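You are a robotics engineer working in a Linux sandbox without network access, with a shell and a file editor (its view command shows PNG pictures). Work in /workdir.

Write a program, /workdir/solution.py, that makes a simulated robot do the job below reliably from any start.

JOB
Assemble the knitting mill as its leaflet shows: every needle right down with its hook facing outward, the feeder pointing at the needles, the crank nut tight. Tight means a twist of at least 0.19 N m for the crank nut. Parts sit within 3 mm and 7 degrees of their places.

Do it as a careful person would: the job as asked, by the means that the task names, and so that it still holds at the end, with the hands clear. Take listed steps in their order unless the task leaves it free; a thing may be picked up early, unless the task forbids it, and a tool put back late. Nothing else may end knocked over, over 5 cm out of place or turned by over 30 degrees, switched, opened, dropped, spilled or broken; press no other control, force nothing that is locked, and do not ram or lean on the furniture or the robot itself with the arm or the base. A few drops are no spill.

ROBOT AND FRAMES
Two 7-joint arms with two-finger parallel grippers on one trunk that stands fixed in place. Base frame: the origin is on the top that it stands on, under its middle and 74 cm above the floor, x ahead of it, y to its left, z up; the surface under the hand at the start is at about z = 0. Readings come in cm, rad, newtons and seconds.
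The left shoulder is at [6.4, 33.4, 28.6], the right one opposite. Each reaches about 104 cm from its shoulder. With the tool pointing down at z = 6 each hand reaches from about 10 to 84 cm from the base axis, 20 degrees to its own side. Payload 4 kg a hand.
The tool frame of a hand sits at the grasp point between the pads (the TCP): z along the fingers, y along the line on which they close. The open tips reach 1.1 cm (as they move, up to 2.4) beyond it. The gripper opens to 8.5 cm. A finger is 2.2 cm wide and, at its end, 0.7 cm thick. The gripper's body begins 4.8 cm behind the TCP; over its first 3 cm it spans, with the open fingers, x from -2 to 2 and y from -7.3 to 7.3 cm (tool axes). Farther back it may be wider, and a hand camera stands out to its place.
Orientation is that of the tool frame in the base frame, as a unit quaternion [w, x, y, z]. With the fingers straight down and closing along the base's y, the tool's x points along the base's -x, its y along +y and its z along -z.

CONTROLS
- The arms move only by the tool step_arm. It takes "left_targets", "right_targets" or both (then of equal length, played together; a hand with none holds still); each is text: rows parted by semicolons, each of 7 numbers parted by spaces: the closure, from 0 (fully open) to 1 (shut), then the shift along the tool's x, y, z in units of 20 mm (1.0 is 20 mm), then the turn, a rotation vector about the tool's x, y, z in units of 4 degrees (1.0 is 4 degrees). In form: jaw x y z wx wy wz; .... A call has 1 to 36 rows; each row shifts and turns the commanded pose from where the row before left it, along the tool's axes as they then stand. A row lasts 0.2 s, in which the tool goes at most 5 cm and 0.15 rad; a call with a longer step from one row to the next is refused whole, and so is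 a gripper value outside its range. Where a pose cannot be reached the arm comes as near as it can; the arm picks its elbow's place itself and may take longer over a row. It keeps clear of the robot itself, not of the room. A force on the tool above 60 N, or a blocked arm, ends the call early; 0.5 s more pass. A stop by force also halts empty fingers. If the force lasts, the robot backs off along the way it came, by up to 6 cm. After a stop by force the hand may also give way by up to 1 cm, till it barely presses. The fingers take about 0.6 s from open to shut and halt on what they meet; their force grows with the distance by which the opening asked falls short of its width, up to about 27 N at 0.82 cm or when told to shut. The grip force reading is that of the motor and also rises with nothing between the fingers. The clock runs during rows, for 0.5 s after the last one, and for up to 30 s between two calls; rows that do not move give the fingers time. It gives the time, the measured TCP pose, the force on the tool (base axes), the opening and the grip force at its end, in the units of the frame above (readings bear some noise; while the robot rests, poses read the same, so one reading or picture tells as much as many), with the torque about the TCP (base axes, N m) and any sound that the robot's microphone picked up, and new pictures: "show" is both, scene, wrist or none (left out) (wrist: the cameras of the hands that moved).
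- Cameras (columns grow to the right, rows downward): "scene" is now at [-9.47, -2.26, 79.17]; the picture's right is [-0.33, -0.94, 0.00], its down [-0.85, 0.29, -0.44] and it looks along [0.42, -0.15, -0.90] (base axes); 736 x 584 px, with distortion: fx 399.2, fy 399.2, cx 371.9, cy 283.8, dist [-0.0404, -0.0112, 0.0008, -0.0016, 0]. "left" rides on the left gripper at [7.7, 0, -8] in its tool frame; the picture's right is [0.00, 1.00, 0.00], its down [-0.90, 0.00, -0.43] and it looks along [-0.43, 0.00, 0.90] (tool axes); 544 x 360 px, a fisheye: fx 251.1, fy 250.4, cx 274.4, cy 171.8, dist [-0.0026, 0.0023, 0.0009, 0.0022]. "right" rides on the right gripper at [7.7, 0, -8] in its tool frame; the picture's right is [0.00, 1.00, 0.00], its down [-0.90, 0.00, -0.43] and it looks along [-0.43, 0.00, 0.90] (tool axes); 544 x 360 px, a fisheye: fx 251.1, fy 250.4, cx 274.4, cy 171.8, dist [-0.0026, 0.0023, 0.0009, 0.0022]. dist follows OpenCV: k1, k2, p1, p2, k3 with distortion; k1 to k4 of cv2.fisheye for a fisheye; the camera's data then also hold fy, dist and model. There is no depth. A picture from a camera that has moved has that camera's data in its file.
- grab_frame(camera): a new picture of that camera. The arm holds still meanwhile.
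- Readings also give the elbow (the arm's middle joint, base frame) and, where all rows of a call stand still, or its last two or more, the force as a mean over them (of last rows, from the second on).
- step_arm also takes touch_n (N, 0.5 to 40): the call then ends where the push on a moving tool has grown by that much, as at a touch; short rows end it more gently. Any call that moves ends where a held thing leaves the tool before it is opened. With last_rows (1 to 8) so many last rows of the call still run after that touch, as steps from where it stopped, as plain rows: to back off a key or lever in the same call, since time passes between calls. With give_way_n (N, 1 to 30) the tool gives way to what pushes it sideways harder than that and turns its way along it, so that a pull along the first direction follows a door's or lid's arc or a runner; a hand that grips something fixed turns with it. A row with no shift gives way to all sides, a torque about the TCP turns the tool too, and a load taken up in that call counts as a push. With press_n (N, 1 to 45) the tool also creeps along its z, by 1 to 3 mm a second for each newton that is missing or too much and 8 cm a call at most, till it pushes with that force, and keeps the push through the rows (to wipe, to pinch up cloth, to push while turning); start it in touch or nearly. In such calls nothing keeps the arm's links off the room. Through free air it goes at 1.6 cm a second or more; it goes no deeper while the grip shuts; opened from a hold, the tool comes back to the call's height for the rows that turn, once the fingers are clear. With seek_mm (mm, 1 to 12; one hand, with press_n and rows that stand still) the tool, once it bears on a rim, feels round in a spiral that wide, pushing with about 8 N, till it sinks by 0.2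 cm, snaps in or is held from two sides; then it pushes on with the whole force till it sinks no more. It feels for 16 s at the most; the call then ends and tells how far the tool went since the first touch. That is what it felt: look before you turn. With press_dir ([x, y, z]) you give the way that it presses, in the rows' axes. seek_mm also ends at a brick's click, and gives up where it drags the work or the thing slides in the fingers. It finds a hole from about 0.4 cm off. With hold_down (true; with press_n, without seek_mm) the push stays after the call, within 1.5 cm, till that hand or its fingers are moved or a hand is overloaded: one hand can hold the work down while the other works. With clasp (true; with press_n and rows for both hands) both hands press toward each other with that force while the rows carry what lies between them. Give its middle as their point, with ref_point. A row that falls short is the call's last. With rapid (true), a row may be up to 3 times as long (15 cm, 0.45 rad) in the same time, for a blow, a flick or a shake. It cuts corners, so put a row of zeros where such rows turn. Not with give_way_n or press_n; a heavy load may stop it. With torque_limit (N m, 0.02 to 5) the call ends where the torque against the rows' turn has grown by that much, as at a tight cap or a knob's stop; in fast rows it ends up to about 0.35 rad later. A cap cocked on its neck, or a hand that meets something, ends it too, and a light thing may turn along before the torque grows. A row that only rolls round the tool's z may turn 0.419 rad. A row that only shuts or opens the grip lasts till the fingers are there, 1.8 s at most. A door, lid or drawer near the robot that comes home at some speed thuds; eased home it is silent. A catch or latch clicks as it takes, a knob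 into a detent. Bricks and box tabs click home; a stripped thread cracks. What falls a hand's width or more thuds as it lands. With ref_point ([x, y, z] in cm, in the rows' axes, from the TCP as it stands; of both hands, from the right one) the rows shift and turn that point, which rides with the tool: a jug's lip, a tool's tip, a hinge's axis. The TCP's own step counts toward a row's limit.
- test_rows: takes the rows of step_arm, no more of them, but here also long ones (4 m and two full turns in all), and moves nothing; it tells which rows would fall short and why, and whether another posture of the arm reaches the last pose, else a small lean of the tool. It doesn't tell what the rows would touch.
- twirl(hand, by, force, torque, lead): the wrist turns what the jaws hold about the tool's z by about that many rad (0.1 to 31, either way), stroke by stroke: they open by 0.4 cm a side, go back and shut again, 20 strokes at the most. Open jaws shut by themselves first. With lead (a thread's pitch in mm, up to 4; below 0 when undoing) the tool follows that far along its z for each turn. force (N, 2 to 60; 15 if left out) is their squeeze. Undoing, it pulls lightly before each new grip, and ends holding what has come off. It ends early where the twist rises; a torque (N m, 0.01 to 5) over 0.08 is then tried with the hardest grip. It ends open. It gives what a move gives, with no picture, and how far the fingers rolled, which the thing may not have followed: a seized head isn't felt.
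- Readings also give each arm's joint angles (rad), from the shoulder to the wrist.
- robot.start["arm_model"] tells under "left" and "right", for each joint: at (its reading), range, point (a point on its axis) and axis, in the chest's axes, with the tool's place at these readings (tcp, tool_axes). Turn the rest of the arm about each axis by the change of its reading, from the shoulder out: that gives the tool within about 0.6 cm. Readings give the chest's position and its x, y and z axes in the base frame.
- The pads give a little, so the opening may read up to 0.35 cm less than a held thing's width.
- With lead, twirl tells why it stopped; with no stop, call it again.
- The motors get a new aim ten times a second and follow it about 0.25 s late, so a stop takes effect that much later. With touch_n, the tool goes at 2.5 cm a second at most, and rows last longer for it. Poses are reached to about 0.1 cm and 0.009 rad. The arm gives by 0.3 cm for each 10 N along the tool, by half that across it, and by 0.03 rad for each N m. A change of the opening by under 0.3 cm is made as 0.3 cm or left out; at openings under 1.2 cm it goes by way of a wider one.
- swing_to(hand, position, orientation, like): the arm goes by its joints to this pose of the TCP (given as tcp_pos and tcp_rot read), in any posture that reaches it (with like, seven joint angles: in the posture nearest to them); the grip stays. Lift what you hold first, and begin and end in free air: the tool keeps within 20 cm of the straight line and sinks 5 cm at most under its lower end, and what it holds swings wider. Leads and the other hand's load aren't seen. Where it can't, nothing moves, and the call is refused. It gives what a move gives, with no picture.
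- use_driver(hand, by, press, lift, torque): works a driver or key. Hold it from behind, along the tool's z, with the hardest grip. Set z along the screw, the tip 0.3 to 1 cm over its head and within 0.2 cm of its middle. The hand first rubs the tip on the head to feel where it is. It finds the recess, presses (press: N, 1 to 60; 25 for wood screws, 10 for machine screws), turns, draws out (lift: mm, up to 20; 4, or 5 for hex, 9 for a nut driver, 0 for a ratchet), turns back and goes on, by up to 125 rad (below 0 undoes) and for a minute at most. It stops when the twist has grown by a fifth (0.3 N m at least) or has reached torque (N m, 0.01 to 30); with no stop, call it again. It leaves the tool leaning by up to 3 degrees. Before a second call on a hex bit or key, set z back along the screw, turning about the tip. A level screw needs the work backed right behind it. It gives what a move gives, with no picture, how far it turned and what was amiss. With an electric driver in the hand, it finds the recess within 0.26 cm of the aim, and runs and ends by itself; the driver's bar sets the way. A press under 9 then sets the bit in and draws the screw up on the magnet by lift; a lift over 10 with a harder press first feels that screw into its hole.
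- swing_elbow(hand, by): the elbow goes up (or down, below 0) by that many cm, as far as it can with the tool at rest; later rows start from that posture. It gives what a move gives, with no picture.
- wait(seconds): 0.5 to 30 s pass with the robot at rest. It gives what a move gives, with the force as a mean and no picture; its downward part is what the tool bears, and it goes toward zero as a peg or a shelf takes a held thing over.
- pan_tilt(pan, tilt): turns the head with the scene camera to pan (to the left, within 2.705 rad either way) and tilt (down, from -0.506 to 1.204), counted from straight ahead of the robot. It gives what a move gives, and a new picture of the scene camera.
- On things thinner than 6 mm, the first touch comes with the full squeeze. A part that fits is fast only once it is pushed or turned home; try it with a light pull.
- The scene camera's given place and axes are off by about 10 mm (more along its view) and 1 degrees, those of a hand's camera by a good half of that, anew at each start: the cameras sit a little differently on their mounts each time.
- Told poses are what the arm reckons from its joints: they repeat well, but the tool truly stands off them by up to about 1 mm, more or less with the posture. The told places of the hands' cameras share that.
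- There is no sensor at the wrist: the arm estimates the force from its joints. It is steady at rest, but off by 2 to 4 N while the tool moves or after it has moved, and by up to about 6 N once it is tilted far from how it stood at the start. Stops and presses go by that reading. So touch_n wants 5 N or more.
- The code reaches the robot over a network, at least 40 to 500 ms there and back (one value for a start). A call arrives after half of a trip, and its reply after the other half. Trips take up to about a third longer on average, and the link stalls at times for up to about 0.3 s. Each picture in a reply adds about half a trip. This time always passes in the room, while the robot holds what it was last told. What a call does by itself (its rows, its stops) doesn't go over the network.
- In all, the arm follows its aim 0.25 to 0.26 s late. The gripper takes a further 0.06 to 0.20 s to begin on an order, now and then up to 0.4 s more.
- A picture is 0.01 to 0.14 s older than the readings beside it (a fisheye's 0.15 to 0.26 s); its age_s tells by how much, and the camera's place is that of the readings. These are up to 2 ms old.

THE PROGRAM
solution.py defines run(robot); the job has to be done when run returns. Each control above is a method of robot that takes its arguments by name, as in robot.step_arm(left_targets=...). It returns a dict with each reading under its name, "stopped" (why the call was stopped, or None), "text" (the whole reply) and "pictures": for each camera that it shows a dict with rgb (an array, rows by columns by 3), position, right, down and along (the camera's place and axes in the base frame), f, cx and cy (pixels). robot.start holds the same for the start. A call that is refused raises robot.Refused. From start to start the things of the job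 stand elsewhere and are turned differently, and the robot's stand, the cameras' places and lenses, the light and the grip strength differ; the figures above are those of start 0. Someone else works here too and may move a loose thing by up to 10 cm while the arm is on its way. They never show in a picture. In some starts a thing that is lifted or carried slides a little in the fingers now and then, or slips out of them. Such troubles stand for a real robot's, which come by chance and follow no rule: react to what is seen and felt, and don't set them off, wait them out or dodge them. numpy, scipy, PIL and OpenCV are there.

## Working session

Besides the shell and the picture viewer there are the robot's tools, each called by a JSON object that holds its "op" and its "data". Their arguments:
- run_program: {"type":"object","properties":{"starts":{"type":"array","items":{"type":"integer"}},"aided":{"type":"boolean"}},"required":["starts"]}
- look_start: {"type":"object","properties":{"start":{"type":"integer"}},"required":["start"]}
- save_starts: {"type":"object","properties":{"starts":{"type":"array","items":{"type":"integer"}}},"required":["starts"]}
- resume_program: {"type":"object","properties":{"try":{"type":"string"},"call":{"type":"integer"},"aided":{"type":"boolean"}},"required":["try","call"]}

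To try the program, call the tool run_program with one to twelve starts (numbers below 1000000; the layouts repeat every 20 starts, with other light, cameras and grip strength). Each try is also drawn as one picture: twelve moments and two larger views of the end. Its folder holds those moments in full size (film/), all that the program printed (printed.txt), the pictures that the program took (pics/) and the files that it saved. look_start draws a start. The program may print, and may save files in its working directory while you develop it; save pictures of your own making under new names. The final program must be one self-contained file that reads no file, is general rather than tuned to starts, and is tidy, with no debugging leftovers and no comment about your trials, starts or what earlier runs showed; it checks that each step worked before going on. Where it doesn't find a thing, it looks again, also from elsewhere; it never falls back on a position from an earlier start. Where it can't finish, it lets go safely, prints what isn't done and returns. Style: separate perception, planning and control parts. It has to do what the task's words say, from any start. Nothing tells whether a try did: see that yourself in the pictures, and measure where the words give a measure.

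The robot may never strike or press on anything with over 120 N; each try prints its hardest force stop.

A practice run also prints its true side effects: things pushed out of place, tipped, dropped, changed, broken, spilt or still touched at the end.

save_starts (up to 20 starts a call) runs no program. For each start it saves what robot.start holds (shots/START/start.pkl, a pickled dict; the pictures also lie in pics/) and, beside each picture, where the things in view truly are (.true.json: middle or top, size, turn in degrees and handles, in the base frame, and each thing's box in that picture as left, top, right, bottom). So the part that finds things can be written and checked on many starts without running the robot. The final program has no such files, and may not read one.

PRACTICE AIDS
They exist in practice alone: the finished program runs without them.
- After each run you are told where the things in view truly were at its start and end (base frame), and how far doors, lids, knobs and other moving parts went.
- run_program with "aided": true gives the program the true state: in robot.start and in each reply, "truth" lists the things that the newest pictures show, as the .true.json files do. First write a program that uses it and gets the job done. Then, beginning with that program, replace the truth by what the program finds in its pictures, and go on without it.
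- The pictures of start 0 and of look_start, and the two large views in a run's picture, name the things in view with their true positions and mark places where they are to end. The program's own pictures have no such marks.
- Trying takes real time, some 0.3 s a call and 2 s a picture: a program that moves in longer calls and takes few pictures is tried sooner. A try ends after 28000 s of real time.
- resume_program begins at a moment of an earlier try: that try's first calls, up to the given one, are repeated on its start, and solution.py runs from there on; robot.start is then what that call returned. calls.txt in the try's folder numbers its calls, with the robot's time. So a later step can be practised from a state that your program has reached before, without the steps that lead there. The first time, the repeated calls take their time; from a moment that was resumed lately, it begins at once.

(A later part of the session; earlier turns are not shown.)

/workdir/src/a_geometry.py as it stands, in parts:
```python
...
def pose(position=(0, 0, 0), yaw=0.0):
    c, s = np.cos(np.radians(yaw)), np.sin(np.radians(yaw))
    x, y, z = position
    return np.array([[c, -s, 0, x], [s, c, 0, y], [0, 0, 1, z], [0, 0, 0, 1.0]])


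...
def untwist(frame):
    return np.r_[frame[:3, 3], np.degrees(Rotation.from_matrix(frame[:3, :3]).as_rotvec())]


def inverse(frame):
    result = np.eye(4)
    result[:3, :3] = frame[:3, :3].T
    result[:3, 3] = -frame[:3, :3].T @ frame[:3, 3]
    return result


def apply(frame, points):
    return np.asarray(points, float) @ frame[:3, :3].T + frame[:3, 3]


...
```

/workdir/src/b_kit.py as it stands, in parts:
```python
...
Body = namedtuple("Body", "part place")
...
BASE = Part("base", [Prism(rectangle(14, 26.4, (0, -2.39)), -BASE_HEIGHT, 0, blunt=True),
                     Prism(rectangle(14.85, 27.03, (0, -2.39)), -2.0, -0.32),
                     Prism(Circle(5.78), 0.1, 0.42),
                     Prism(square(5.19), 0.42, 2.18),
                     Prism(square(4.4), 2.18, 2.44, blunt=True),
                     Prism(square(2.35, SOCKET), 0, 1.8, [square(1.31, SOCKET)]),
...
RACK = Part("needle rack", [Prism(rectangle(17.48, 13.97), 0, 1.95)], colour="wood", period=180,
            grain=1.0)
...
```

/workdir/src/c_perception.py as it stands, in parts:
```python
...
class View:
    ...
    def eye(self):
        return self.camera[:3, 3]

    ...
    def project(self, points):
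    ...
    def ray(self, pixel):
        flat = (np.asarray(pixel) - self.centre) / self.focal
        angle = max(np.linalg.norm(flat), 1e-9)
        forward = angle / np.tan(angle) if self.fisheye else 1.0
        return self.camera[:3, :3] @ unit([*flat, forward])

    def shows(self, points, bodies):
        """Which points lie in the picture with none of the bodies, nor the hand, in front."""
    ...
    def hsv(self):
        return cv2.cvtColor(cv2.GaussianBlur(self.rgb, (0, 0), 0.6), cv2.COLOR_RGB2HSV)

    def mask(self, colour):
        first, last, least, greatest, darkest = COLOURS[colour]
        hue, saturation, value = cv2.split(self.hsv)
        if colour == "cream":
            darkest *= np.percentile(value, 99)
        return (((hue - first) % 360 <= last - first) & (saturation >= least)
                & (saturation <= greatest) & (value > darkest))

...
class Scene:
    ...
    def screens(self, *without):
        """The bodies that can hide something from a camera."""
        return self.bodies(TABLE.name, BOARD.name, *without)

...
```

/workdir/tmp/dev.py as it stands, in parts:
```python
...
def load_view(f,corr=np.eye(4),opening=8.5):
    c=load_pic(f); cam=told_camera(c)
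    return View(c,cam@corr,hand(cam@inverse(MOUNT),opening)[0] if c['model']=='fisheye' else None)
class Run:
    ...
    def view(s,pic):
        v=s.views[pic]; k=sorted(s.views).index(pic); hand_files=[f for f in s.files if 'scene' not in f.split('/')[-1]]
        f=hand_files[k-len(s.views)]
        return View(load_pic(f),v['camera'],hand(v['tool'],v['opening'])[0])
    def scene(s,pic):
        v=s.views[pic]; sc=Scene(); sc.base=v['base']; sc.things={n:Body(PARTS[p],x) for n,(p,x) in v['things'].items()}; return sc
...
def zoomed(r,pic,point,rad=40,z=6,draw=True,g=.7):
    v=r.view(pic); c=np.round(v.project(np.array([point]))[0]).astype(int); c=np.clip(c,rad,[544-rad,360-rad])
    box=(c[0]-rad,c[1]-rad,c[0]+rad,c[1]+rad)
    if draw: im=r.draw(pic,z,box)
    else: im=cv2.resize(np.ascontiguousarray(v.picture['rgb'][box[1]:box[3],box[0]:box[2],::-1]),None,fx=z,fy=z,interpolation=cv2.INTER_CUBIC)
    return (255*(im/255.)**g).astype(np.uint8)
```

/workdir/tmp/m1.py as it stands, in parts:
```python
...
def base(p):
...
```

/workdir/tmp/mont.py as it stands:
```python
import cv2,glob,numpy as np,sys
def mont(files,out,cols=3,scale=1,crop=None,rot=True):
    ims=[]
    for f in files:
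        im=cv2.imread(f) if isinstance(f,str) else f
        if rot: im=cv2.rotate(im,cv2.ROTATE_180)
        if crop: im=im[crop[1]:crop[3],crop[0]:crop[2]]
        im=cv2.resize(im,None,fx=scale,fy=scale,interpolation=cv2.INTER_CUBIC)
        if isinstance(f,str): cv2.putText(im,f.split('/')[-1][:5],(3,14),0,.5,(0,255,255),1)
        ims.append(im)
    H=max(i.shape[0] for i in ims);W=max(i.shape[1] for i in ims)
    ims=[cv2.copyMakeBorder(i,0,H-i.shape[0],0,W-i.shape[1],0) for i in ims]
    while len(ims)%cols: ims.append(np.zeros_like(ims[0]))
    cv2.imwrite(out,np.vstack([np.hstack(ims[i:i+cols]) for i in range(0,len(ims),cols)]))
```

```bash
cd /workdir && W=170 ./lg 019_start141 78 130 all | head -90; ls runs/019_start141/ runs/019_start141/pics | head -80 | tr '\n' ' '
```

```text
78 . step_ r  [26.84 -9.13 13.51] F[1 1 0] op2.84  
79 fit p21 crank q0.77 n126 (27.10 -9.09 5.26 y-179.6 t2.2) d[.03 .04 .12 -.52 -2.11 .28]
79 == CHECKPOINT step 3 crank nut
79 plan crank nut right w2.4 lean0 at [41.1 -22.0 3.9] cam[-.5 -.9] to base [0 -13] seat60
80 . swing r  [41.15 -22.06 9.86] F[-0 1 -0] op2.84  
81 . step_ r  [41.15 -22.05 9.87] F[-0 1 -1] op3.63  
82 refit p22 crank nut q0.94 n50 (41.17 -21.46 1.10 y-.0 t0.0) d[.02 .58 0 0 0 -.04]
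83 . step_ r  [41.15 -21.53 7.83] F[-1 2 -1] op3.63  
84 . step_ r {'touch_n': 8} [41.15 -21.51 3.96] F[-1 1 -1] op3.63  
85 refit p23 crank nut q0.71 n72 (41.20 -21.38 1.10 y-.5 t0.0) d[.03 .08 0 0 0 -.45]
86 . step_ r  [41.15 -21.50 3.98] F[-2 1 -1] op2.48  
87 . step_ r  [41.18 -21.47 7.91] F[0 2 -0] op2.48  
88 . step_ r  [41.16 -21.45 15.08] F[1 -1 -1] op2.48  
89 . swing r  [33.10 -12.70 15.06] F[-2 1 -1] op0.0 stopped (right hand): the held thing left the tool; the commanded pose 
89 SETBACK the crank nut slipped out of the fingers
89 == CHECKPOINT recover
90 . step_ r  [33.10 -12.78 18.30] F[-0 0 -1] op0.0  
90 == CHECKPOINT step 3 crank nut
91 . step_ r  [33.15 -12.34 20.29] F[0 -1 -1] op0.0  
92 find p24 crank nut none
93 . step_ r  [33.09 -7.95 20.48] F[0 -0 1] op0.0  
94 find p25 crank nut none
95 . swing r  [33.11 -25.94 20.48] F[0 2 -2] op0.0  
96 find p26 crank nut none
97 . swing r  [16.58 -8.36 20.46] F[2 1 2] op0.0  
98 find p27 crank nut none
99 . swing r  [32.69 11.64 20.40] F[2 1 1] op0.0  
100 find p28 crank nut none
101 . swing r  [16.59 11.62 20.42] F[0 1 -0] op0.0  
102 find p29 crank nut none
103 . swing r  [32.69 31.35 20.47] F[0 0 -0] op0.0  
104 find p30 crank nut none
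104 SETBACK the crank nut is nowhere to be seen
104 == CHECKPOINT recover
104 == CHECKPOINT step 3 crank nut
105 . step_ r  [32.40 31.07 20.24] F[1 2 -0] op0.0  
106 find p31 crank nut none
107 . step_ r  [32.67 31.36 20.46] F[1 2 -0] op0.0  
108 find p32 crank nut none
109 . swing r  [32.63 11.62 20.49] F[1 0 0] op0.0  
110 find p33 crank nut none
111 . swing r  [16.65 11.61 20.46] F[1 -0 0] op0.0  
112 find p34 crank nut none
113 . swing r  [32.79 -8.03 20.51] F[0 1 0] op0.0  
114 find p35 crank nut none
115 . swing r  [16.62 -8.37 20.46] F[0 1 1] op0.0  
116 find p36 crank nut none
117 . swing r  [33.10 -25.95 20.43] F[2 -0 -1] op0.0  
118 find p37 crank nut none
118 SETBACK the crank nut is nowhere to be seen
118 == CHECKPOINT recover
118 SETBACK three tries failed
118 Traceback (most recent call last):
118 END wall 253s cpu 25s
runs/019_start141/: calls.txt debug.pkl film film.png log.txt pics printed.txt solution.py  runs/019_start141/pics: 000_left.json 000_left.png 000_right.json 000_right.png 000_scene.json 000_scene.png 014_right.json 014_right.png 017_right.json 017_right.png 020_right.json 020_right.png 022_right.json 022_right.png 027_left.json 027_left.png 030_left.json 030_left.png 033_left.json 033_left.png 035_left.json 035_left.png 039_left.json 039_left.png 043_left.json 043_left.png 052_left.json 052_left.png 058_left.json 058_left.png 062_left.json 062_left.png 064_left.json 064_left.png 068_left.json 068_left.png 073_left.json 073_left.png 080_left.json 080_left.png 085_right.json 085_right.png 089_right.json 089_right.png 096_right.json 096_right.png 102_right.json 102_right.png 105_right.json 105_right.png 109_right.json 109_right.png 116_right.json 116_right.png 119_right.json 119_right.png 121_right.json 121_right.png 123_right.json 123_right.png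 126_right.json 126_right.png 128_right.json 128_right.png 130_right.json 130_right.png 132_right.json 132_right.png 134_right.json 
```

```bash
cd /workdir && cat > tmp/t28.py <<'E'
from dev import *
r=Run('019_start141')
ims=[r.view(p).picture['rgb'][...,::-1] for p in (24,25,26,27)]
cv2.imwrite('tmp/v026.png',np.vstack([np.hstack(ims[:2]),np.hstack(ims[2:])]))
E
cd tmp && python t28.py 2>&1 | tail -3; ls /workdir/tmp/v026.png /workdir/tmp/tmp 2>&1
```

```text
ls: cannot access '/workdir/tmp/v026.png': No such file or directory
ls: cannot access '/workdir/tmp/tmp': No such file or directory
```

```bash
cd /workdir && python tmp/t28.py 2>&1 | tail -3; ls tmp/v026.png
```

```text
tmp/v026.png
```

View /workdir/tmp/v026.png

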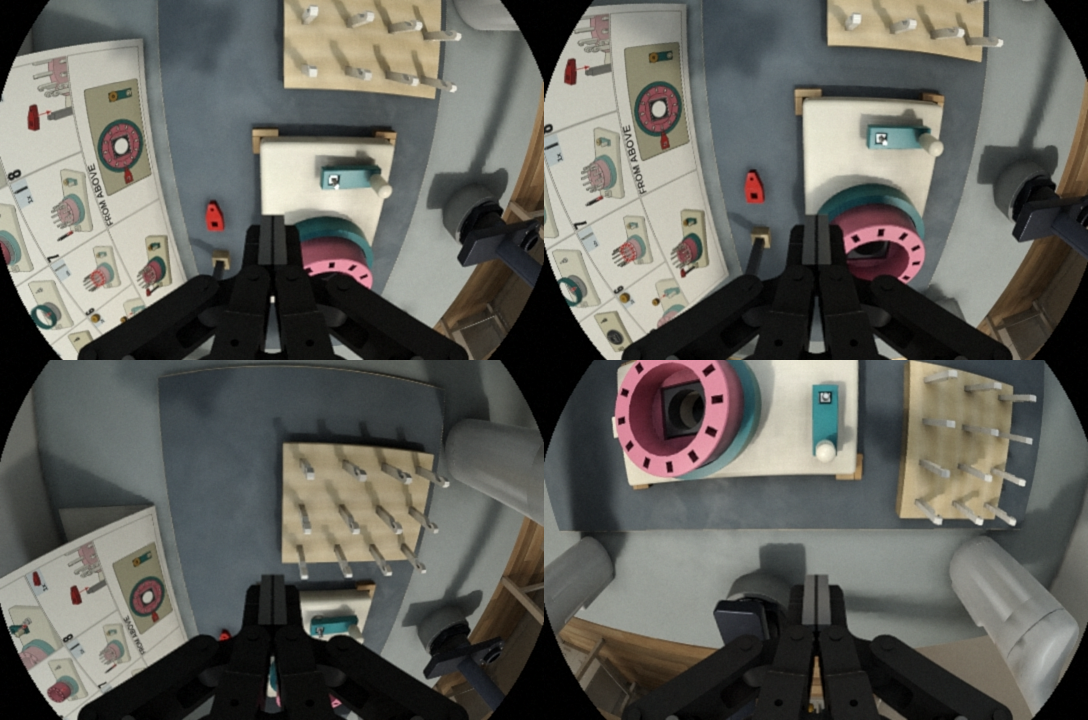

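```bash
cd /workdir && ls runs/019_start141/film; sed -n 108,122p runs/019_start141/calls.txt | cut -c1-200; cat > tmp/t28.py <<'E'
from dev import *
r=Run('019_start141')
ims=[r.view(p).picture['rgb'][...,::-1] for p in (28,29,30)]
f=sorted(glob.glob('runs/019_start141/film/*.png'))
ims.append(cv2.resize(cv2.imread(f[-1]),(544,360)))
cv2.imwrite('tmp/v027.png',np.vstack([np.hstack(ims[:2]),np.hstack(ims[2:])]))
E
python tmp/t28.py
```

```text
00_0s.png
01_21s.png
02_33s.png
03_52s.png
04_90s.png
05_101s.png
06_122s.png
07_139s.png
08_166s.png
09_201s.png
10_224s.png
11_253s.png
108 235.7 s grab_frame
109 240.2 s swing_to
110 240.5 s grab_frame
111 242.7 s swing_to
112 243.0 s grab_frame
113 245.7 s swing_to
114 246.0 s grab_frame
115 248.4 s swing_to
116 248.7 s grab_frame
117 252.2 s swing_to
118 252.6 s grab_frame
```

View /workdir/tmp/v027.png

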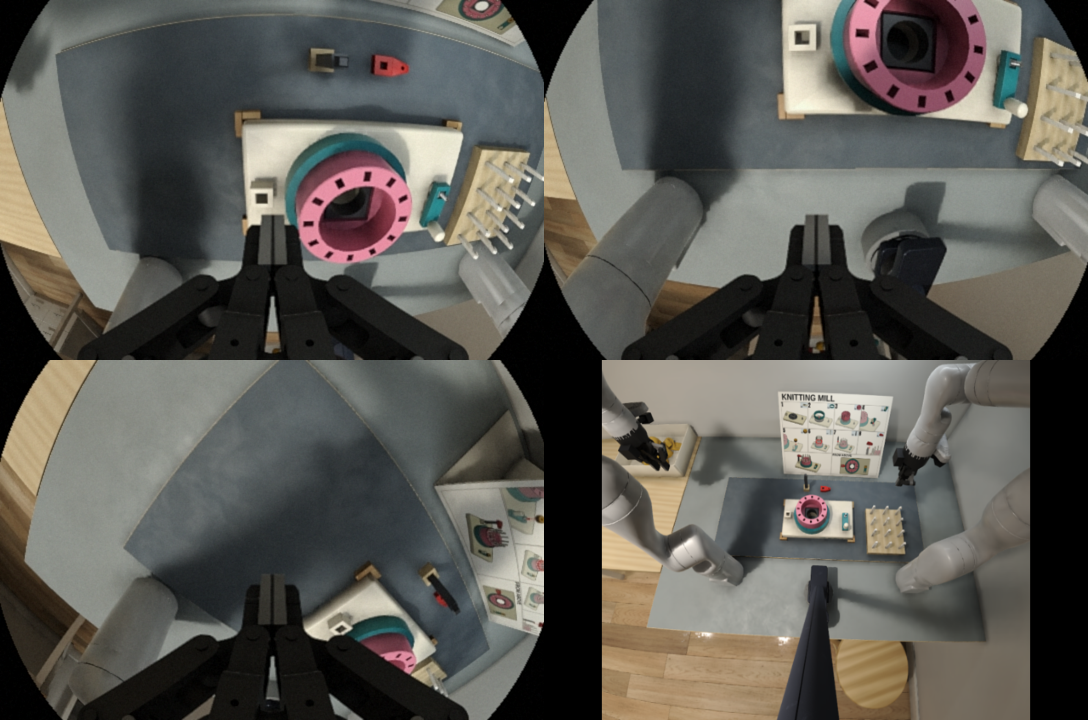

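```bash
cd /workdir && cat > tmp/t28.py <<'E'
import cv2,glob,numpy as np
f=sorted(glob.glob('runs/019_start141/film/*.png'))
a=[cv2.imread(f[i]) for i in (8,11)]; print(a[0].shape)
h,w=a[0].shape[:2]
ims=[cv2.resize(x[int(h*.05):int(h*.85)],None,fx=1.0,fy=1.0,interpolation=cv2.INTER_CUBIC) for x in a]
cv2.imwrite('tmp/v028.png',np.hstack(ims))
E
python tmp/t28.py; sed -n 86,92p runs/019_start141/calls.txt; cat runs/019_start141/printed.txt
```

```text
(400, 640, 3)
86 202.9 s step_arm
87 204.5 s step_arm
88 206.6 s step_arm
89 208.6 s swing_to
90 210.0 s step_arm
91 211.5 s step_arm
92 211.8 s grab_frame
Trying again: the crank nut slipped out of the fingers.
Trying again: the crank nut is nowhere to be seen.
Trying again: the crank nut is nowhere to be seen.
ile "solution.py", line 1606, in persist
    raise Setback("three tries failed")
<run_path>.Setback: three tries failed

 118  252.2 END wall 253s cpu 25s fitted 3 setbacks 4
```

View /workdir/tmp/v028.png

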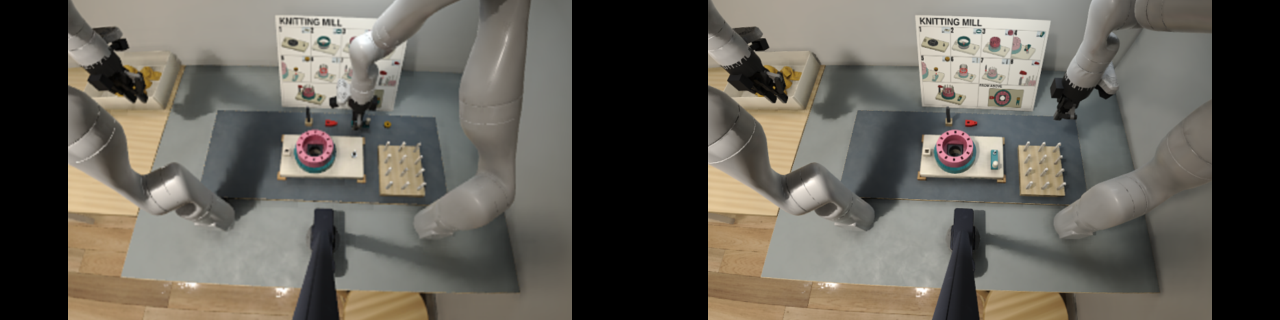

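```bash
cd /workdir && cat > solution.py <<'E'
def run(robot):
    print(robot.start["text"][:900])
    for i in range(3):
        r = robot.grab_frame(camera="scene")
    for pan,tilt in ((0,1.2),(0.6,1.0),(-0.6,1.0),(1.5,1.2),(-1.5,1.2)):
        r = robot.pan_tilt(pan=pan, tilt=tilt)
        print([l for l in r["text"].split("\n") if "sound" in l.lower() or "thud" in l.lower()])
E
```

```text
(no output)
```

{"op": "resume_program", "data": {"try": "runs/019_start141", "call": 89}}

```text
start 141: the program ran to its end; ended at 222 s after 8 calls; force stops 0; side effects: none; picture: runs/020_start141/film.png
truly, at the start (base frame, cm): cam ring middle [38.1, 34.7, 2.4], turned 57.0 degrees; needle cylinder middle [19.0, 32.3, 3.9], turned -17.0 degrees; mill needle middle [16.5, -19.9, 5.0], turned -90.0 degrees; mill needle middle [16.5, -24.9, 5.0], turned -90.0 degrees; mill needle middle [16.5, -29.9, 5.0], turned -90.0 degrees; mill needle middle [21.0, -19.9, 5.0], turned -90.0 degrees; mill needle middle [21.0, -24.9, 5.0], turned -90.0 degrees; mill needle middle [21.0, -29.9, 5.0], turned -90.0 degrees; mill needle middle [25.5, -19.9, 5.0], turned -90.0 degrees; mill needle middle [25.5, -24.9, 5.0], turned -90.0 degrees; mill needle middle [25.5, -29.9, 5.0], turned -90.0 degrees; mill needle middle [30.0, -19.9, 5.0], turned -90.0 degrees; mill needle middle [30.0, -24.9, 5.0], turned -90.0 degrees; mill needle middle [30.0, -29.9, 5.0], turned -90.0 degrees; feeder mast middle [41.0, 6.6, 6.0], turned -90.0 degrees; yarn feeder middle [41.0, -1.4, 1.7], turned -90.0 degrees
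truly, at the end (base frame, cm): cam ring middle [27.0, 3.6, 5.6], turned -31.0 degrees; needle cylinder middle [27.0, 3.6, 7.7], turned -90.0 degrees; mill needle middle [16.5, -19.9, 5.0], turned -90.0 degrees; mill needle middle [16.5, -24.9, 5.0], turned -90.0 degrees; mill needle middle [16.5, -29.9, 5.0], turned -90.0 degrees; mill needle middle [21.0, -19.9, 5.0], turned -90.0 degrees; mill needle middle [21.0, -24.9, 5.0], turned -90.0 degrees; mill needle middle [21.0, -29.9, 5.0], turned -90.0 degrees; mill needle middle [25.5, -19.9, 5.0], turned -90.0 degrees; mill needle middle [25.5, -24.9, 5.0], turned -90.0 degrees; mill needle middle [25.5, -29.9, 5.0], turned -90.0 degrees; mill needle middle [30.0, -19.9, 5.0], turned -90.0 degrees; mill needle middle [30.0, -24.9, 5.0], turned -90.0 degrees; mill needle middle [30.0, -29.9, 5.0], turned -90.0 degrees; feeder mast middle [41.0, 6.6, 6.0], turned -90.0 degrees; yarn feeder middle [41.0, -1.4, 1.7], turned -90.0 degrees
time: 208.6
left_tcp_pos: [32.96, 52.58, 25.32]
left_tcp_rot: [0.001, 1.0, 0.0, 0.001]
left_force: [-0.3, -0.8, -0.8]
left_ft_torque: [0.02, 0.0, 0.0]
left_opening: 2.67
left_gripper_force: 0.1
left_joint angles: [-0.546, 0.122, 0.101, 1.913, -0.019, 1.107, 0.654]
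left_elbow: [10.1, 36.2, 70.29]
right_tcp_pos: [33.08, -12.73, 15.06]
right_tcp_rot: [-0.001, 0.75, -0.661, 0.001]
right_force: [-1.9, 1.3, -0.9]
right_ft_torque: [-0.11, -0.07, -0.03]
right_opening: 0.0
right_gripper_force: 25.5
right_joint angles: [0.649, 0.293, 0.012, 2.089, -0.003, 0.757, -2.08]
right_elbow: [16.01, -26.08, 68.9]
chest position: [-0.01, -0.01, 28.59]
chest axes: [[1.0, 0.0, 0.0], [0.0, 1.0, 0.0], [0.0, 0.0, 1.0]]
head pan, tilt: [0.042, 1.201]
heard: thud
stopped (right hand): the held thing left the tool; the commanded pose is now the measured one
[]
[]
[]
[]
[]
```

```bash
cd /workdir && ls runs/020_start141/pics | grep png; cat > tmp/t28.py <<'E'
import cv2,glob,numpy as np
f=sorted(glob.glob('runs/020_start141/pics/*scene.png'))
a=[cv2.imread(x) for x in f]; print(f)
cv2.imwrite('tmp/v029.png',np.hstack([a[0],a[3]]))
E
python tmp/t28.py
```

```text
115_scene.png
116_scene.png
117_scene.png
118_scene.png
119_scene.png
120_scene.png
121_scene.png
122_scene.png
['runs/020_start141/pics/115_scene.png', 'runs/020_start141/pics/116_scene.png', 'runs/020_start141/pics/117_scene.png', 'runs/020_start141/pics/118_scene.png', 'runs/020_start141/pics/119_scene.png', 'runs/020_start141/pics/120_scene.png', 'runs/020_start141/pics/121_scene.png', 'runs/020_start141/pics/122_scene.png']
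```

View /workdir/tmp/v029.png

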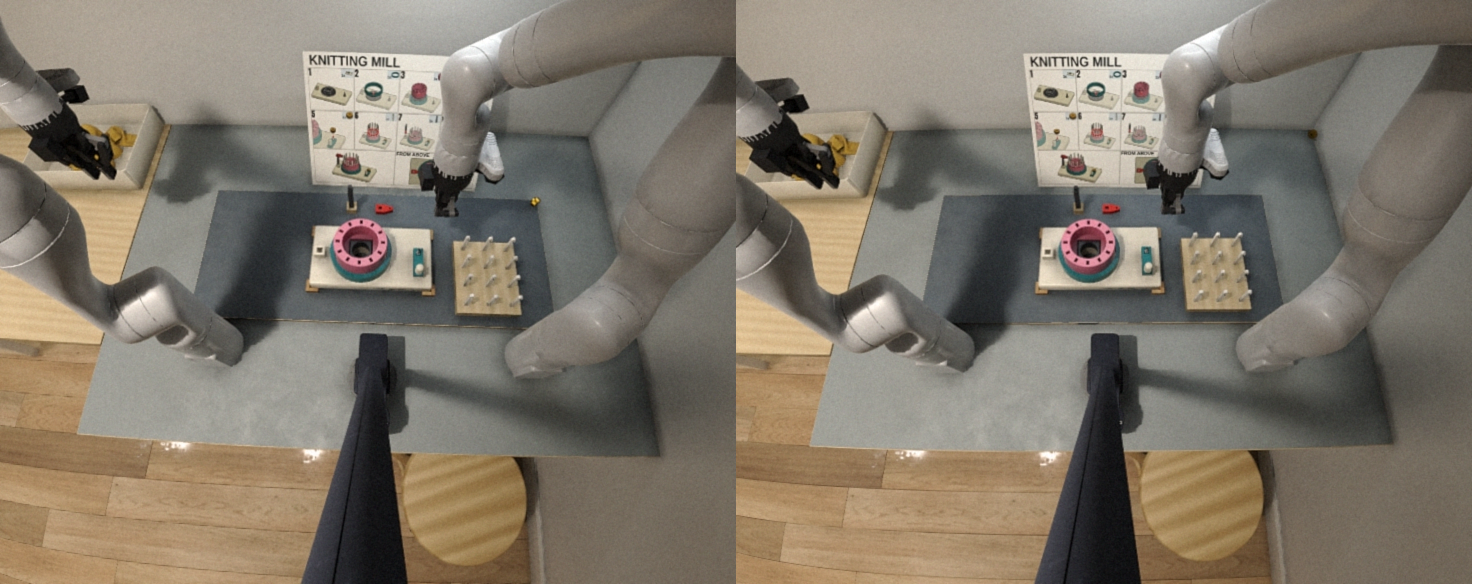

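```bash
cd /workdir && cat > tmp/t28.py <<'E'
from dev import *
ims=[]
for n in (115,116,117,118,120):
    v=load_view(f'runs/020_start141/pics/{n}_scene.png')
    c=np.round(v.project(np.array([[58,-48,0.]]))[0]).astype(int)
    im=cv2.getRectSubPix(np.ascontiguousarray(v.picture['rgb'][...,::-1]),(130,130),tuple(map(float,c)))
    ims.append(cv2.resize(im,None,fx=2,fy=2,interpolation=cv2.INTER_CUBIC))
    m=v.mask('brass').astype(np.uint8); k,_,st,ce=cv2.connectedComponentsWithStats(m)
    for s,p in zip(st[1:],ce[1:]):
        r=v.ray(p); q=v.eye+r*(1-v.eye[2])/r[2]
        if s[4]>8 and q[1]<-20 and q[0]>30: print(n,s[4],q)
cv2.imwrite('tmp/v030.png',np.hstack(ims))
E
python tmp/t28.py; cat runs/020_start141/calls.txt | tail -9
```

```text
115 37 [ 44.11 -38.34   1.  ]
116 30 [ 55.46 -47.46   1.  ]
117 42 [ 66.13 -54.13   1.  ]
118 43 [ 64.7  -55.84   1.  ]
120 26 [ 66.15 -57.01   1.  ]
89 208.6 s swing_to
90 208.9 s grab_frame
91 209.4 s grab_frame
92 209.9 s grab_frame
93 211.3 s pan_tilt
94 213.3 s pan_tilt
95 215.6 s pan_tilt
96 218.5 s pan_tilt
97 222.0 s pan_tilt
```

View /workdir/tmp/v030.png

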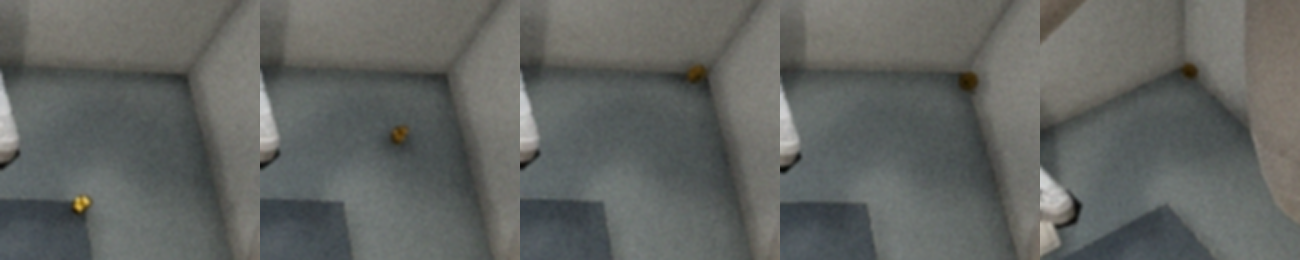

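```bash
cd /workdir; W=170 ./lg 019_start145 0 40 | grep -E "rack|mount" ; echo; W=190 ./lg 019_start152 0 200 all | grep -n -A16 "torque': 0.3" | tail -42 | cut -d- -f2- | cut -c1-190
```

```text
11 mount d[.11 .23 -.70 -.53 .44 .15] base (32.00 18.48 4.30 y-.3 t0.0) misfit 1.2
20 mount d[-.51 .01 -.50 -.39 -.05 .04] base (32.03 18.60 4.30 y0.0 t0.0) misfit .8
22 find p6 needle rack q0.65 n111 (30.06 -7.92 1.36 y-90.0 t0.0) 
22 find p7 needle rack q0.60 n83 (24.90 -6.93 .94 y-90.0 t0.0) 
22 find p8 needle rack q0.73 n60 (26.38 -11.72 1.06 y89.5 t0.0) 
22 find p8 needle rack q0.59 n56 (53.44 81.26 .15 y0.0 t0.0) 
34 track p11 base q0.84 n464 (32.05 18.61 4.30 y-.0 t0.0) d[.02 .01 0 0 0 -.03]
```

```bash
cd /workdir && W=190 ./lg 019_start152 0 200 all | grep -B3 -A12 "twirl" | tail -40; cat > tmp/t28.py <<'E'
from dev import *
r=Run('019_start145')
ims=[cv2.resize(r.view(p).picture['rgb'][...,::-1],None,fx=.75,fy=.75,interpolation=cv2.INTER_AREA) for p in (1,2,3,4,6,8)]
cv2.imwrite('tmp/v031.png',np.vstack([np.hstack(ims[:3]),np.hstack(ims[3:])]))
E
python tmp/t28.py
```

```text
96 . step_ r  [31.99 -14.16 9.05] F[0 -0 -1] op3.6  
97 . twirl r {'by': 9, 'torque': .3} [31.97 -14.15 8.92] F[1 -0 -2] op3.72  ['fingers rolled: 9.006']
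98 . step_ r  [31.94 -14.14 9.14] F[1 -0 -1] op3.72  
99 . twirl r {'by': 9, 'torque': .3} [31.95 -14.16 8.99] F[0 0 -1] op3.72  ['fingers rolled: 9.006']
100 . step_ r  [31.95 -14.11 9.05] F[1 -1 -2] op3.72  
101 . twirl r {'by': 9, 'torque': .3} [31.95 -14.18 8.91] F[-0 1 -1] op3.77  ['fingers rolled: 9.006']
102 . step_ r  [31.97 -14.13 9.18] F[1 0 -1] op3.77  
103 . twirl r {'by': 9, 'torque': .3} [31.96 -14.12 9.17] F[-0 -0 -2] op3.79 the twist at the wrist rose to the torque asked for ['fingers rolled: 3.107']
104 . step_ r  [31.91 -14.21 13.63] F[1 -1 -2] op3.79  
105 . step_ r  [31.90 -14.23 13.64] F[1 -0 -1] op3.79  
105 SETBACK the right arm fell short of a pose
105 == CHECKPOINT recover
106 . step_ r  [31.88 -14.53 18.27] F[-0 -1 -2] op3.79  
107 track p26 base q0.89 n215 (32.04 -1.34 4.30 y-.2 t0.0) d[-.01 -.02 0 0 0 -.24]
108 . step_ r  [31.92 -14.19 13.12] F[-0 0 -0] op3.51  
109 . step_ r  [31.90 -14.16 12.05] F[1 -0 -0] op3.51  
110 . step_ r {'touch_n': 8} [31.92 -14.24 9.08] F[-0 -0 -0] op3.51  
111 . twirl r {'by': 9, 'torque': .3} [32.45 -16.72 8.83] F[0 0 -0] op0.0 the grip shut on nothing ['fingers rolled: .716']
111 SETBACK the fingers lost the nut
111 == CHECKPOINT recover
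112 . step_ r  [32.47 -16.67 18.29] F[0 0 -1] op0.0  
113 . step_ r  [32.47 -16.68 18.28] F[0 0 -1] op3.6  
114 track p27 base q0.77 n168 (32.10 -1.26 4.30 y-.4 t0.0) d[.05 .05 0 0 0 -.40]
115 . step_ r  [32.04 -14.00 12.12] F[1 -1 -1] op3.6  
116 . step_ r {'touch_n': 8} [32.03 -13.99 9.11] F[1 -0 -1] op3.6  
117 . twirl r {'by': 9, 'torque': .3} [31.98 -14.16 9.24] F[0 -1 -1] op3.79  ['fingers rolled: 9.006']
118 . step_ r  [32.01 -14.10 8.93] F[1 -1 -1] op3.79  
119 . twirl r {'by': 9, 'torque': .3} [31.92 -14.15 8.80] F[1 -0 -0] op3.77 the twist at the wrist rose to the torque asked for ['fingers rolled: 7.226']
120 . step_ r  [32.04 -13.99 15.08] F[-0 -0 -0] op3.77  
121 fit p28 crank nut q0.75 n44 (31.92 -14.09 6.49 y0.0 t0.6) d[-.13 0 .15 .52 -.21 0]
121 == CHECKPOINT step 4 needle
121 plan needle 1 right w0.9 lean20 at [22.3 -34.9 9.2] cam[.9 .0] to cyl [5 0] seat0
122 . swing r  [22.31 -34.90 15.19] F[1 -0 0] op3.77  
123 . step_ r  [22.32 -34.90 15.19] F[1 0 0] op2.09  
124 track p29 needle rack q1.00 n114 (28.31 -29.90 1.10 y-.1 t0.0) d[-.19 -.03 0 0 0 -.46]
124 fit p29 needle q0.81 n32 (21.55 -34.87 1.10 y-90.1 t0.0) d[0 .02 0 -.02 0 0]
125 . step_ r  [22.09 -34.92 13.19] F[1 -0 -1] op2.09  
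126 . step_ r {'touch_n': 8} [22.08 -34.92 9.14] F[0 0 -0] op2.09  
127 track p30 needle rack q0.98 n162 (28.33 -29.95 1.10 y-.2 t0.0) d[.02 -.04 0 0 0 -.13]
127 fit p30 needle q0.70 n40 (21.56 -34.91 1.10 y-90.2 t0.0) d[0 .01 0 -.03 .02 0]
```

View /workdir/tmp/v031.png

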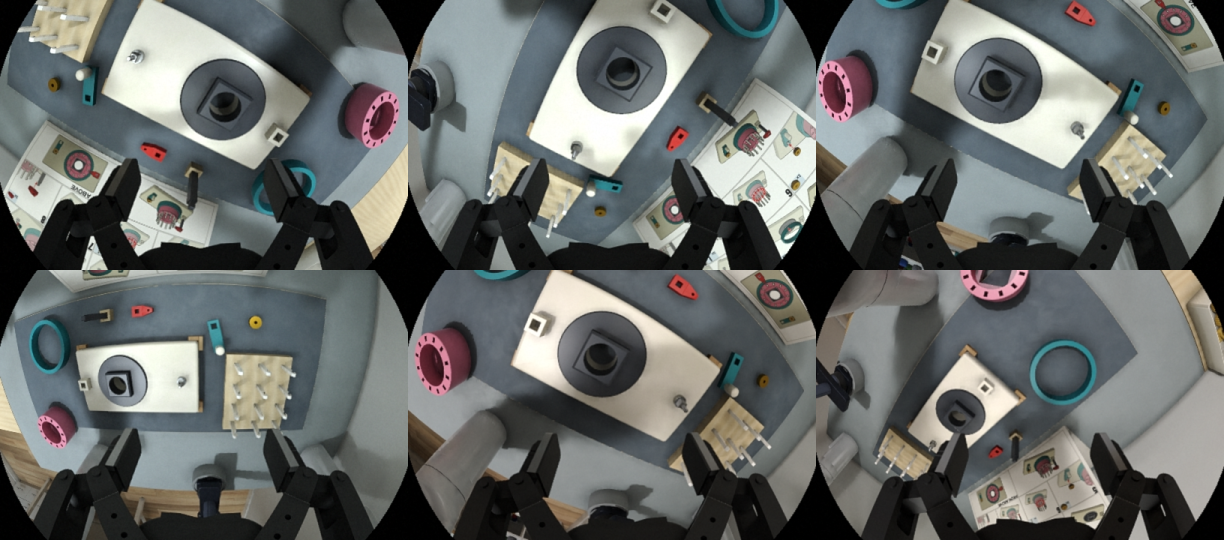

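```bash
cd /workdir && cat > tmp/t28.py <<'E'
from dev import *
r=Run('019_start145'); base=r.scene(11).base
for p in (1,3,4,6,8):
    v=r.view(p); 
    def col(pts):
        px=np.round(v.project(apply(base,pts))).astype(int); px=np.clip(px,0,[543,359]); return np.median(v.hsv[px[:,1],px[:,0]],0)
    print(p,'rack',col([(-3.8+x,-28.5+y,-1.2) for x in (-4,0,4) for y in (-2.5,2.5)]),'base',col([(x,y,0) for x in (-5,5) for y in (-9,-12,8)]),'board',col([(12,y,-3.2) for y in (-35,-30,15,20)]))
r=Run('019_start152'); base=r.scene(26).base
ims=[zoomed(r,p,apply(base,(-1,-12.8,2)),rad=60,z=3,draw=False) for p in (25,26,27,28)]
cv2.imwrite('tmp/v032.png',np.hstack(ims))
E
python tmp/t28.py; W=150 ./lg 019_start152 80 97 all
```

```text
1 rack [47.77  0.22  0.73] base [76.49  0.07  0.89] board [189.09   0.17   0.34]
3 rack [48.29  0.2   0.77] base [74.61  0.07  0.81] board [194.35   0.2    0.43]
4 rack [47.78  0.21  0.7 ] base [76.84  0.06  0.93] board [200.99   0.22   0.4 ]
6 rack [39.86  0.31  0.6 ] base [39.42  0.13  0.72] board [187.56   0.28   0.33]
8 rack [38.87  0.3   0.69] base [37.12  0.11  0.67] board [196.74   0.12   0.24]
80 refit p22 crank nut q0.89 n70 (44.85 -27.87 1.10 y-.6 t0.0) d[-.03 -.07 0 0 0 -.58]
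81 . step_ r  [44.86 -27.78 3.97] F[2 -0 -0] op2.44  
82 . step_ r  [44.85 -27.80 7.91] F[1 -1 -3] op2.44  
83 . swing r  [32.02 -14.11 13.82] F[-0 -1 -2] op2.44  
84 held p23 crank nut q0.76 n54 (32.08 -14.21 10.96 y29.7 t1.2) d[-.01 .05 0 .08 -1.25 0]
84 track p23 base q0.80 n201 (32.05 -1.31 4.30 y0.0 t0.0) d[-.06 .06 0 0 0 .21]
85 . step_ r  [32.02 -14.07 11.03] F[-1 0 -1] op2.44  
86 . step_ r {'press_n': 10} [32.02 -13.95 10.47] F[-2 1 9] op2.44  
87 . step_ r {'press_n': 10, 'seek_mm': 3} [31.94 -14.26 9.60] F[2 -0 0] op2.39 stopped in row 4 (right hand): it sank and bears again, or is held fro
88 . step_ r  [31.93 -14.27 9.59] F[2 -0 -1] op3.04  
89 . step_ r  [31.93 -14.28 15.66] F[0 -0 -1] op3.04  
90 fit p24 crank nut q0.74 n46 (32.02 -14.19 6.99 y30.0 t0.2) d[-.03 -.10 .19 .20 .04 0]
91 . step_ r  [31.93 -14.28 15.64] F[0 -0 -1] op3.64  
92 track p25 base q0.93 n189 (32.06 -1.33 4.30 y-.3 t0.0) d[.01 -.02 0 0 0 -.30]
93 . step_ r  [32.05 -14.16 12.12] F[0 1 -1] op3.64  
94 . step_ r {'touch_n': 8} [31.97 -14.14 9.09] F[0 0 -1] op3.64  
95 . twirl r {'by': 9, 'torque': .3} [31.99 -14.19 9.02] F[0 -1 -1] op3.6  ['fingers rolled: 9.006']
96 . step_ r  [31.99 -14.16 9.05] F[0 -0 -1] op3.6  
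97 . twirl r {'by': 9, 'torque': .3} [31.97 -14.15 8.92] F[1 -0 -2] op3.72  ['fingers rolled: 9.006']
```

View /workdir/tmp/v032.png

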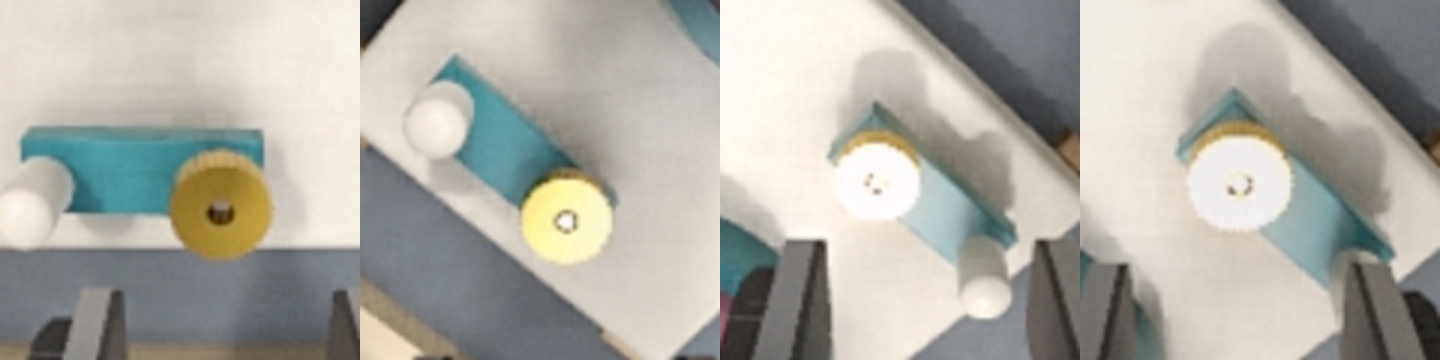

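```bash
cd /workdir && cat > tmp/t29.py <<'E'
from dev import *
import collections
REF=np.array([1.0,.965,.89])
S=collections.defaultdict(list)
for d in sorted(glob.glob('runs/01[789]_*')):
    r=Run(d.split('/')[1]); ps=sorted(r.views)
    late=[p for p in ps if r.views[p]['things'] and 'things not yet seen' not in r.views[p]['things']]
    if not late: continue
    sc=r.scene(late[0]); base=sc.base
    if '145' in d: sc.things['needle rack']=Body(RACK,base@pose((-3.8,-28.5,-3.2)))
    for side in ('right','left'):
        vs=[r.view(p) for p in ps if p<late[0] and r.views[p]['side']==side][:4]
        pts=apply(base,[(x,y,0) for x in (-5.5,-3,3,5.5) for y in (-13,-11,-9,-7.5,8,10)])
        cols=[]
        for v in vs[3:]:
            px=np.round(v.project(pts[v.shows(pts,[Body(BASE,base)]) | True])).astype(int); px=np.clip(px,0,[543,359]); cols.append(v.rgb[px[:,1],px[:,0]])
        c=np.median(np.vstack(cols),0); gains=REF/c*c.mean()/REF.mean()
        out=[]
        v=vs[-1]; hsv=cv2.cvtColor(cv2.GaussianBlur((v.rgb*gains).astype(np.float32),(0,0),.6),cv2.COLOR_RGB2HSV)
        for n in ('needle rack','cam ring','needle cylinder','crank','crank nut','yarn feeder','mast holder'):
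            if n not in sc.things: continue
            b=sc.things[n]; P=apply(b.place,b.part.bulk); P=P[v.shows(P,sc.screens(n))]
            if len(P)<20: continue
            px=np.round(v.project(P)).astype(int); h=hsv[px[:,1],px[:,0]].copy(); h[:,0]=np.where((h[:,0]<20)&(n in('yarn feeder','needle cylinder')),h[:,0]+360,h[:,0]); S[n].append(np.percentile(h,[25,50,75],axis=0))
        P=apply(base,[(12,y,-3.2) for y in (-38,-35,-30,15,20,25)]); P=P[v.shows(P,sc.screens())]
        if len(P): px=np.round(v.project(P)).astype(int); S['board'].append(np.percentile(hsv[px[:,1],px[:,0]],[25,50,75],axis=0))
        S['c'].append(c/c[1]); S['cv'].append(c.max())
print(np.array(S.pop('c')).T, np.array(S.pop('cv')))
for n,a in S.items():
    a=np.array(a); print(n,len(a),'lo',a[:,0].min(0),'med',a[:,1].min(0),a[:,1].max(0),'hi',a[:,2].max(0))
E
python tmp/t29.py
```

```text
[[1.   1.   1.01 1.02 1.05 1.07 1.01 1.02 1.   1.01 1.01 1.02 1.03 1.03 1.03 1.03 1.07 1.04 0.98 1.06 1.02 1.03]
 [1.   1.   1.   1.   1.   1.   1.   1.   1.   1.   1.   1.   1.   1.   1.   1.   1.   1.   1.   1.   1.   1.  ]
 [0.99 0.99 0.91 0.96 0.9  0.88 0.91 0.93 0.93 0.91 0.9  0.93 0.91 0.92 0.91 0.95 0.9  0.93 0.95 0.91 0.94 0.92]] [1.   1.   1.   0.74 0.91 0.75 0.85 0.81 0.91 0.77 0.87 0.81 0.86 0.86 0.89 0.8  0.84 0.57 0.94 0.7  0.93 0.89]
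needle rack 22 lo [30.85  0.24  0.54] med [31.23  0.26  0.57] [41.61  0.35  0.93] hi [42.15  0.36  0.95]
needle cylinder 22 lo [340.46   0.23   0.25] med [341.96   0.27   0.33] [355.03   0.52   0.95] hi [356.59   0.57   1.03]
crank 20 lo [77.91  0.08  0.3 ] med [167.08   0.22   0.37] [185.47   0.66   0.75] hi [187.17   0.69   0.77]
crank nut 18 lo [37.49  0.36  0.21] med [38.36  0.44  0.26] [52.01  0.8   1.01] hi [55.64  0.81  1.02]
yarn feeder 21 lo [360.71   0.5    0.31] med [361.5    0.54   0.36] [366.86   0.75   1.03] hi [367.05   0.77   1.04]
board 22 lo [112.58   0.05   0.22] med [121.7    0.06   0.27] [217.49   0.18   0.48] hi [219.39   0.26   0.48]
cam ring 16 lo [172.88   0.48   0.14] med [174.52   0.55   0.16] [186.5    0.77   0.59] hi [187.78   0.79   0.62]
mast holder 16 lo [30.59  0.22  0.15] med [31.31  0.27  0.22] [40.31  0.36  0.71] hi [41.6   0.41  0.8 ]
```

```bash
cd /workdir && cat > tmp/t30.py <<'E'
from dev import *
import collections,re
S=collections.defaultdict(list)
for d in sorted(glob.glob('runs/01[789]_*')):
    r=Run(d.split('/')[1])
    for f in r.fits:
        if f['kind']=='fit' and f['guess'][2,3]>4:
            e=untwist(inverse(f['guess'])@f['place']); S[f['part']].append((d[-3:],f['pic'],f['q'],*e))
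for n,a in S.items():
    x=np.array([i[2:] for i in a]); print(n,len(a),'q',np.percentile(x[:,0],[0,10,50]),'xy',np.percentile(np.hypot(x[:,1],x[:,2]),[50,90,100]),'z',np.percentile(x[:,3],[0,10,50,90,100]),'tilt',np.hypot(x[:,4],x[:,5]).max().round(1))
    print('   ',[(i[0],i[1],round(float(i[2]),2),round(float(i[5]),2)) for i in a if i[2]<.45 or abs(i[5])>.22])
E
python tmp/t30.py; grep -h "press_n': 20" -B1 runs/019_start14[03]/log.txt runs/019_start152/log.txt | cut -c1-110 | head -30
```

```text
base 72 q [0.49 0.92 0.95] xy [0.04 0.5  0.8 ] z [-0.95 -0.62  0.    0.07  1.01] tilt 1.8
    [('100', 1, 0.52, -0.66), ('100', 1, 0.94, -0.95), ('100', 5, 0.93, 0.26), ('101', 5, 0.96, 0.54), ('105', 5, 0.97, 0.92), ('115', 1, 0.95, -0.9), ('121', 1, 0.49, -0.72), ('121', 1, 0.54, -0.77), ('121', 2, 0.97, -0.92), ('123', 1, 0.94, 1.01), ('123', 5, 0.98, -0.25), ('135', 1, 0.54, -0.88), ('135', 1, 0.94, -0.78)]
cam ring 10 q [0.91 0.93 0.94] xy [0.06 0.15 0.16] z [-0.02 -0.01  0.    0.02  0.04] tilt 0.2
    []
needle cylinder 8 q [0.8  0.85 0.89] xy [0.06 0.09 0.1 ] z [-0.1  -0.08 -0.01  0.02  0.04] tilt 0.4
    []
crank 8 q [0.75 0.76 0.78] xy [0.05 0.09 0.09] z [-0.04 -0.02  0.09  0.14  0.15] tilt 3.5
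    []
crank nut 9 q [0.74 0.74 0.84] xy [0.11 0.14 0.14] z [-0.04  0.02  0.19  0.43  0.45] tilt 2.5
    [('135', 25, 0.96, 0.45), ('143', 24, 0.74, 0.26), ('145', 24, 0.87, 0.43), ('145', 26, 0.78, 0.34)]
needle 48 q [0.71 0.78 0.9 ] xy [0.02 0.04 0.06] z [-0.36 -0.25 -0.09  0.03  0.19] tilt 1.4
    [('140', 49, 0.94, -0.25), ('140', 57, 1.0, -0.25), ('140', 61, 0.91, -0.25), ('143', 43, 1.0, -0.31), ('143', 51, 0.9, -0.26), ('143', 59, 0.8, -0.25), ('143', 63, 0.85, -0.28), ('143', 67, 0.9, -0.24), ('152', 73, 1.0, -0.36)]
feeder mast 4 q [0.64 0.67 0.74] xy [0.03 0.04 0.04] z [-0.04 -0.02  0.06  0.15  0.17] tilt 0.5
    []
yarn feeder 4 q [0.87 0.88 0.91] xy [0.03 0.07 0.09] z [0.01 0.01 0.05 0.09 0.1 ] tilt 1.1
    []
 194  571.6    . step_ r {'press_n': 10} [37.10 -11.36 14.50] F[-1 -2 9] op0.6  
 195  573.7    . step_ r {'press_n': 20} [37.13 -11.36 14.50] F[-3 -4 20] op0.6  
--
 201  800.8    . step_ r {'press_n': 10} [36.02 1.32 14.48] F[-1 -2 10] op0.6  
 202  803.6    . step_ r {'press_n': 20} [36.02 1.33 14.47] F[-2 -4 20] op0.6  
--
 274  806.6    . step_ r {'press_n': 10} [27.83 1.16 14.40] F[0 -1 9] op0.6  
 275  808.8    . step_ r {'press_n': 20} [27.84 1.17 14.40] F[-2 -4 21] op0.6  
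--
 293  843.1    . step_ r {'press_n': 10} [32.03 3.55 14.38] F[-1 -2 8] op0.6  
 294  845.3    . step_ r {'press_n': 20} [32.06 3.65 14.37] F[-3 -4 20] op0.6  
--
 329  920.0    . step_ r {'press_n': 10} [29.60 2.95 14.41] F[0 -3 10] op0.6  
 330  922.2    . step_ r {'press_n': 20} [29.60 2.95 14.41] F[-1 -4 20] op0.6  
```

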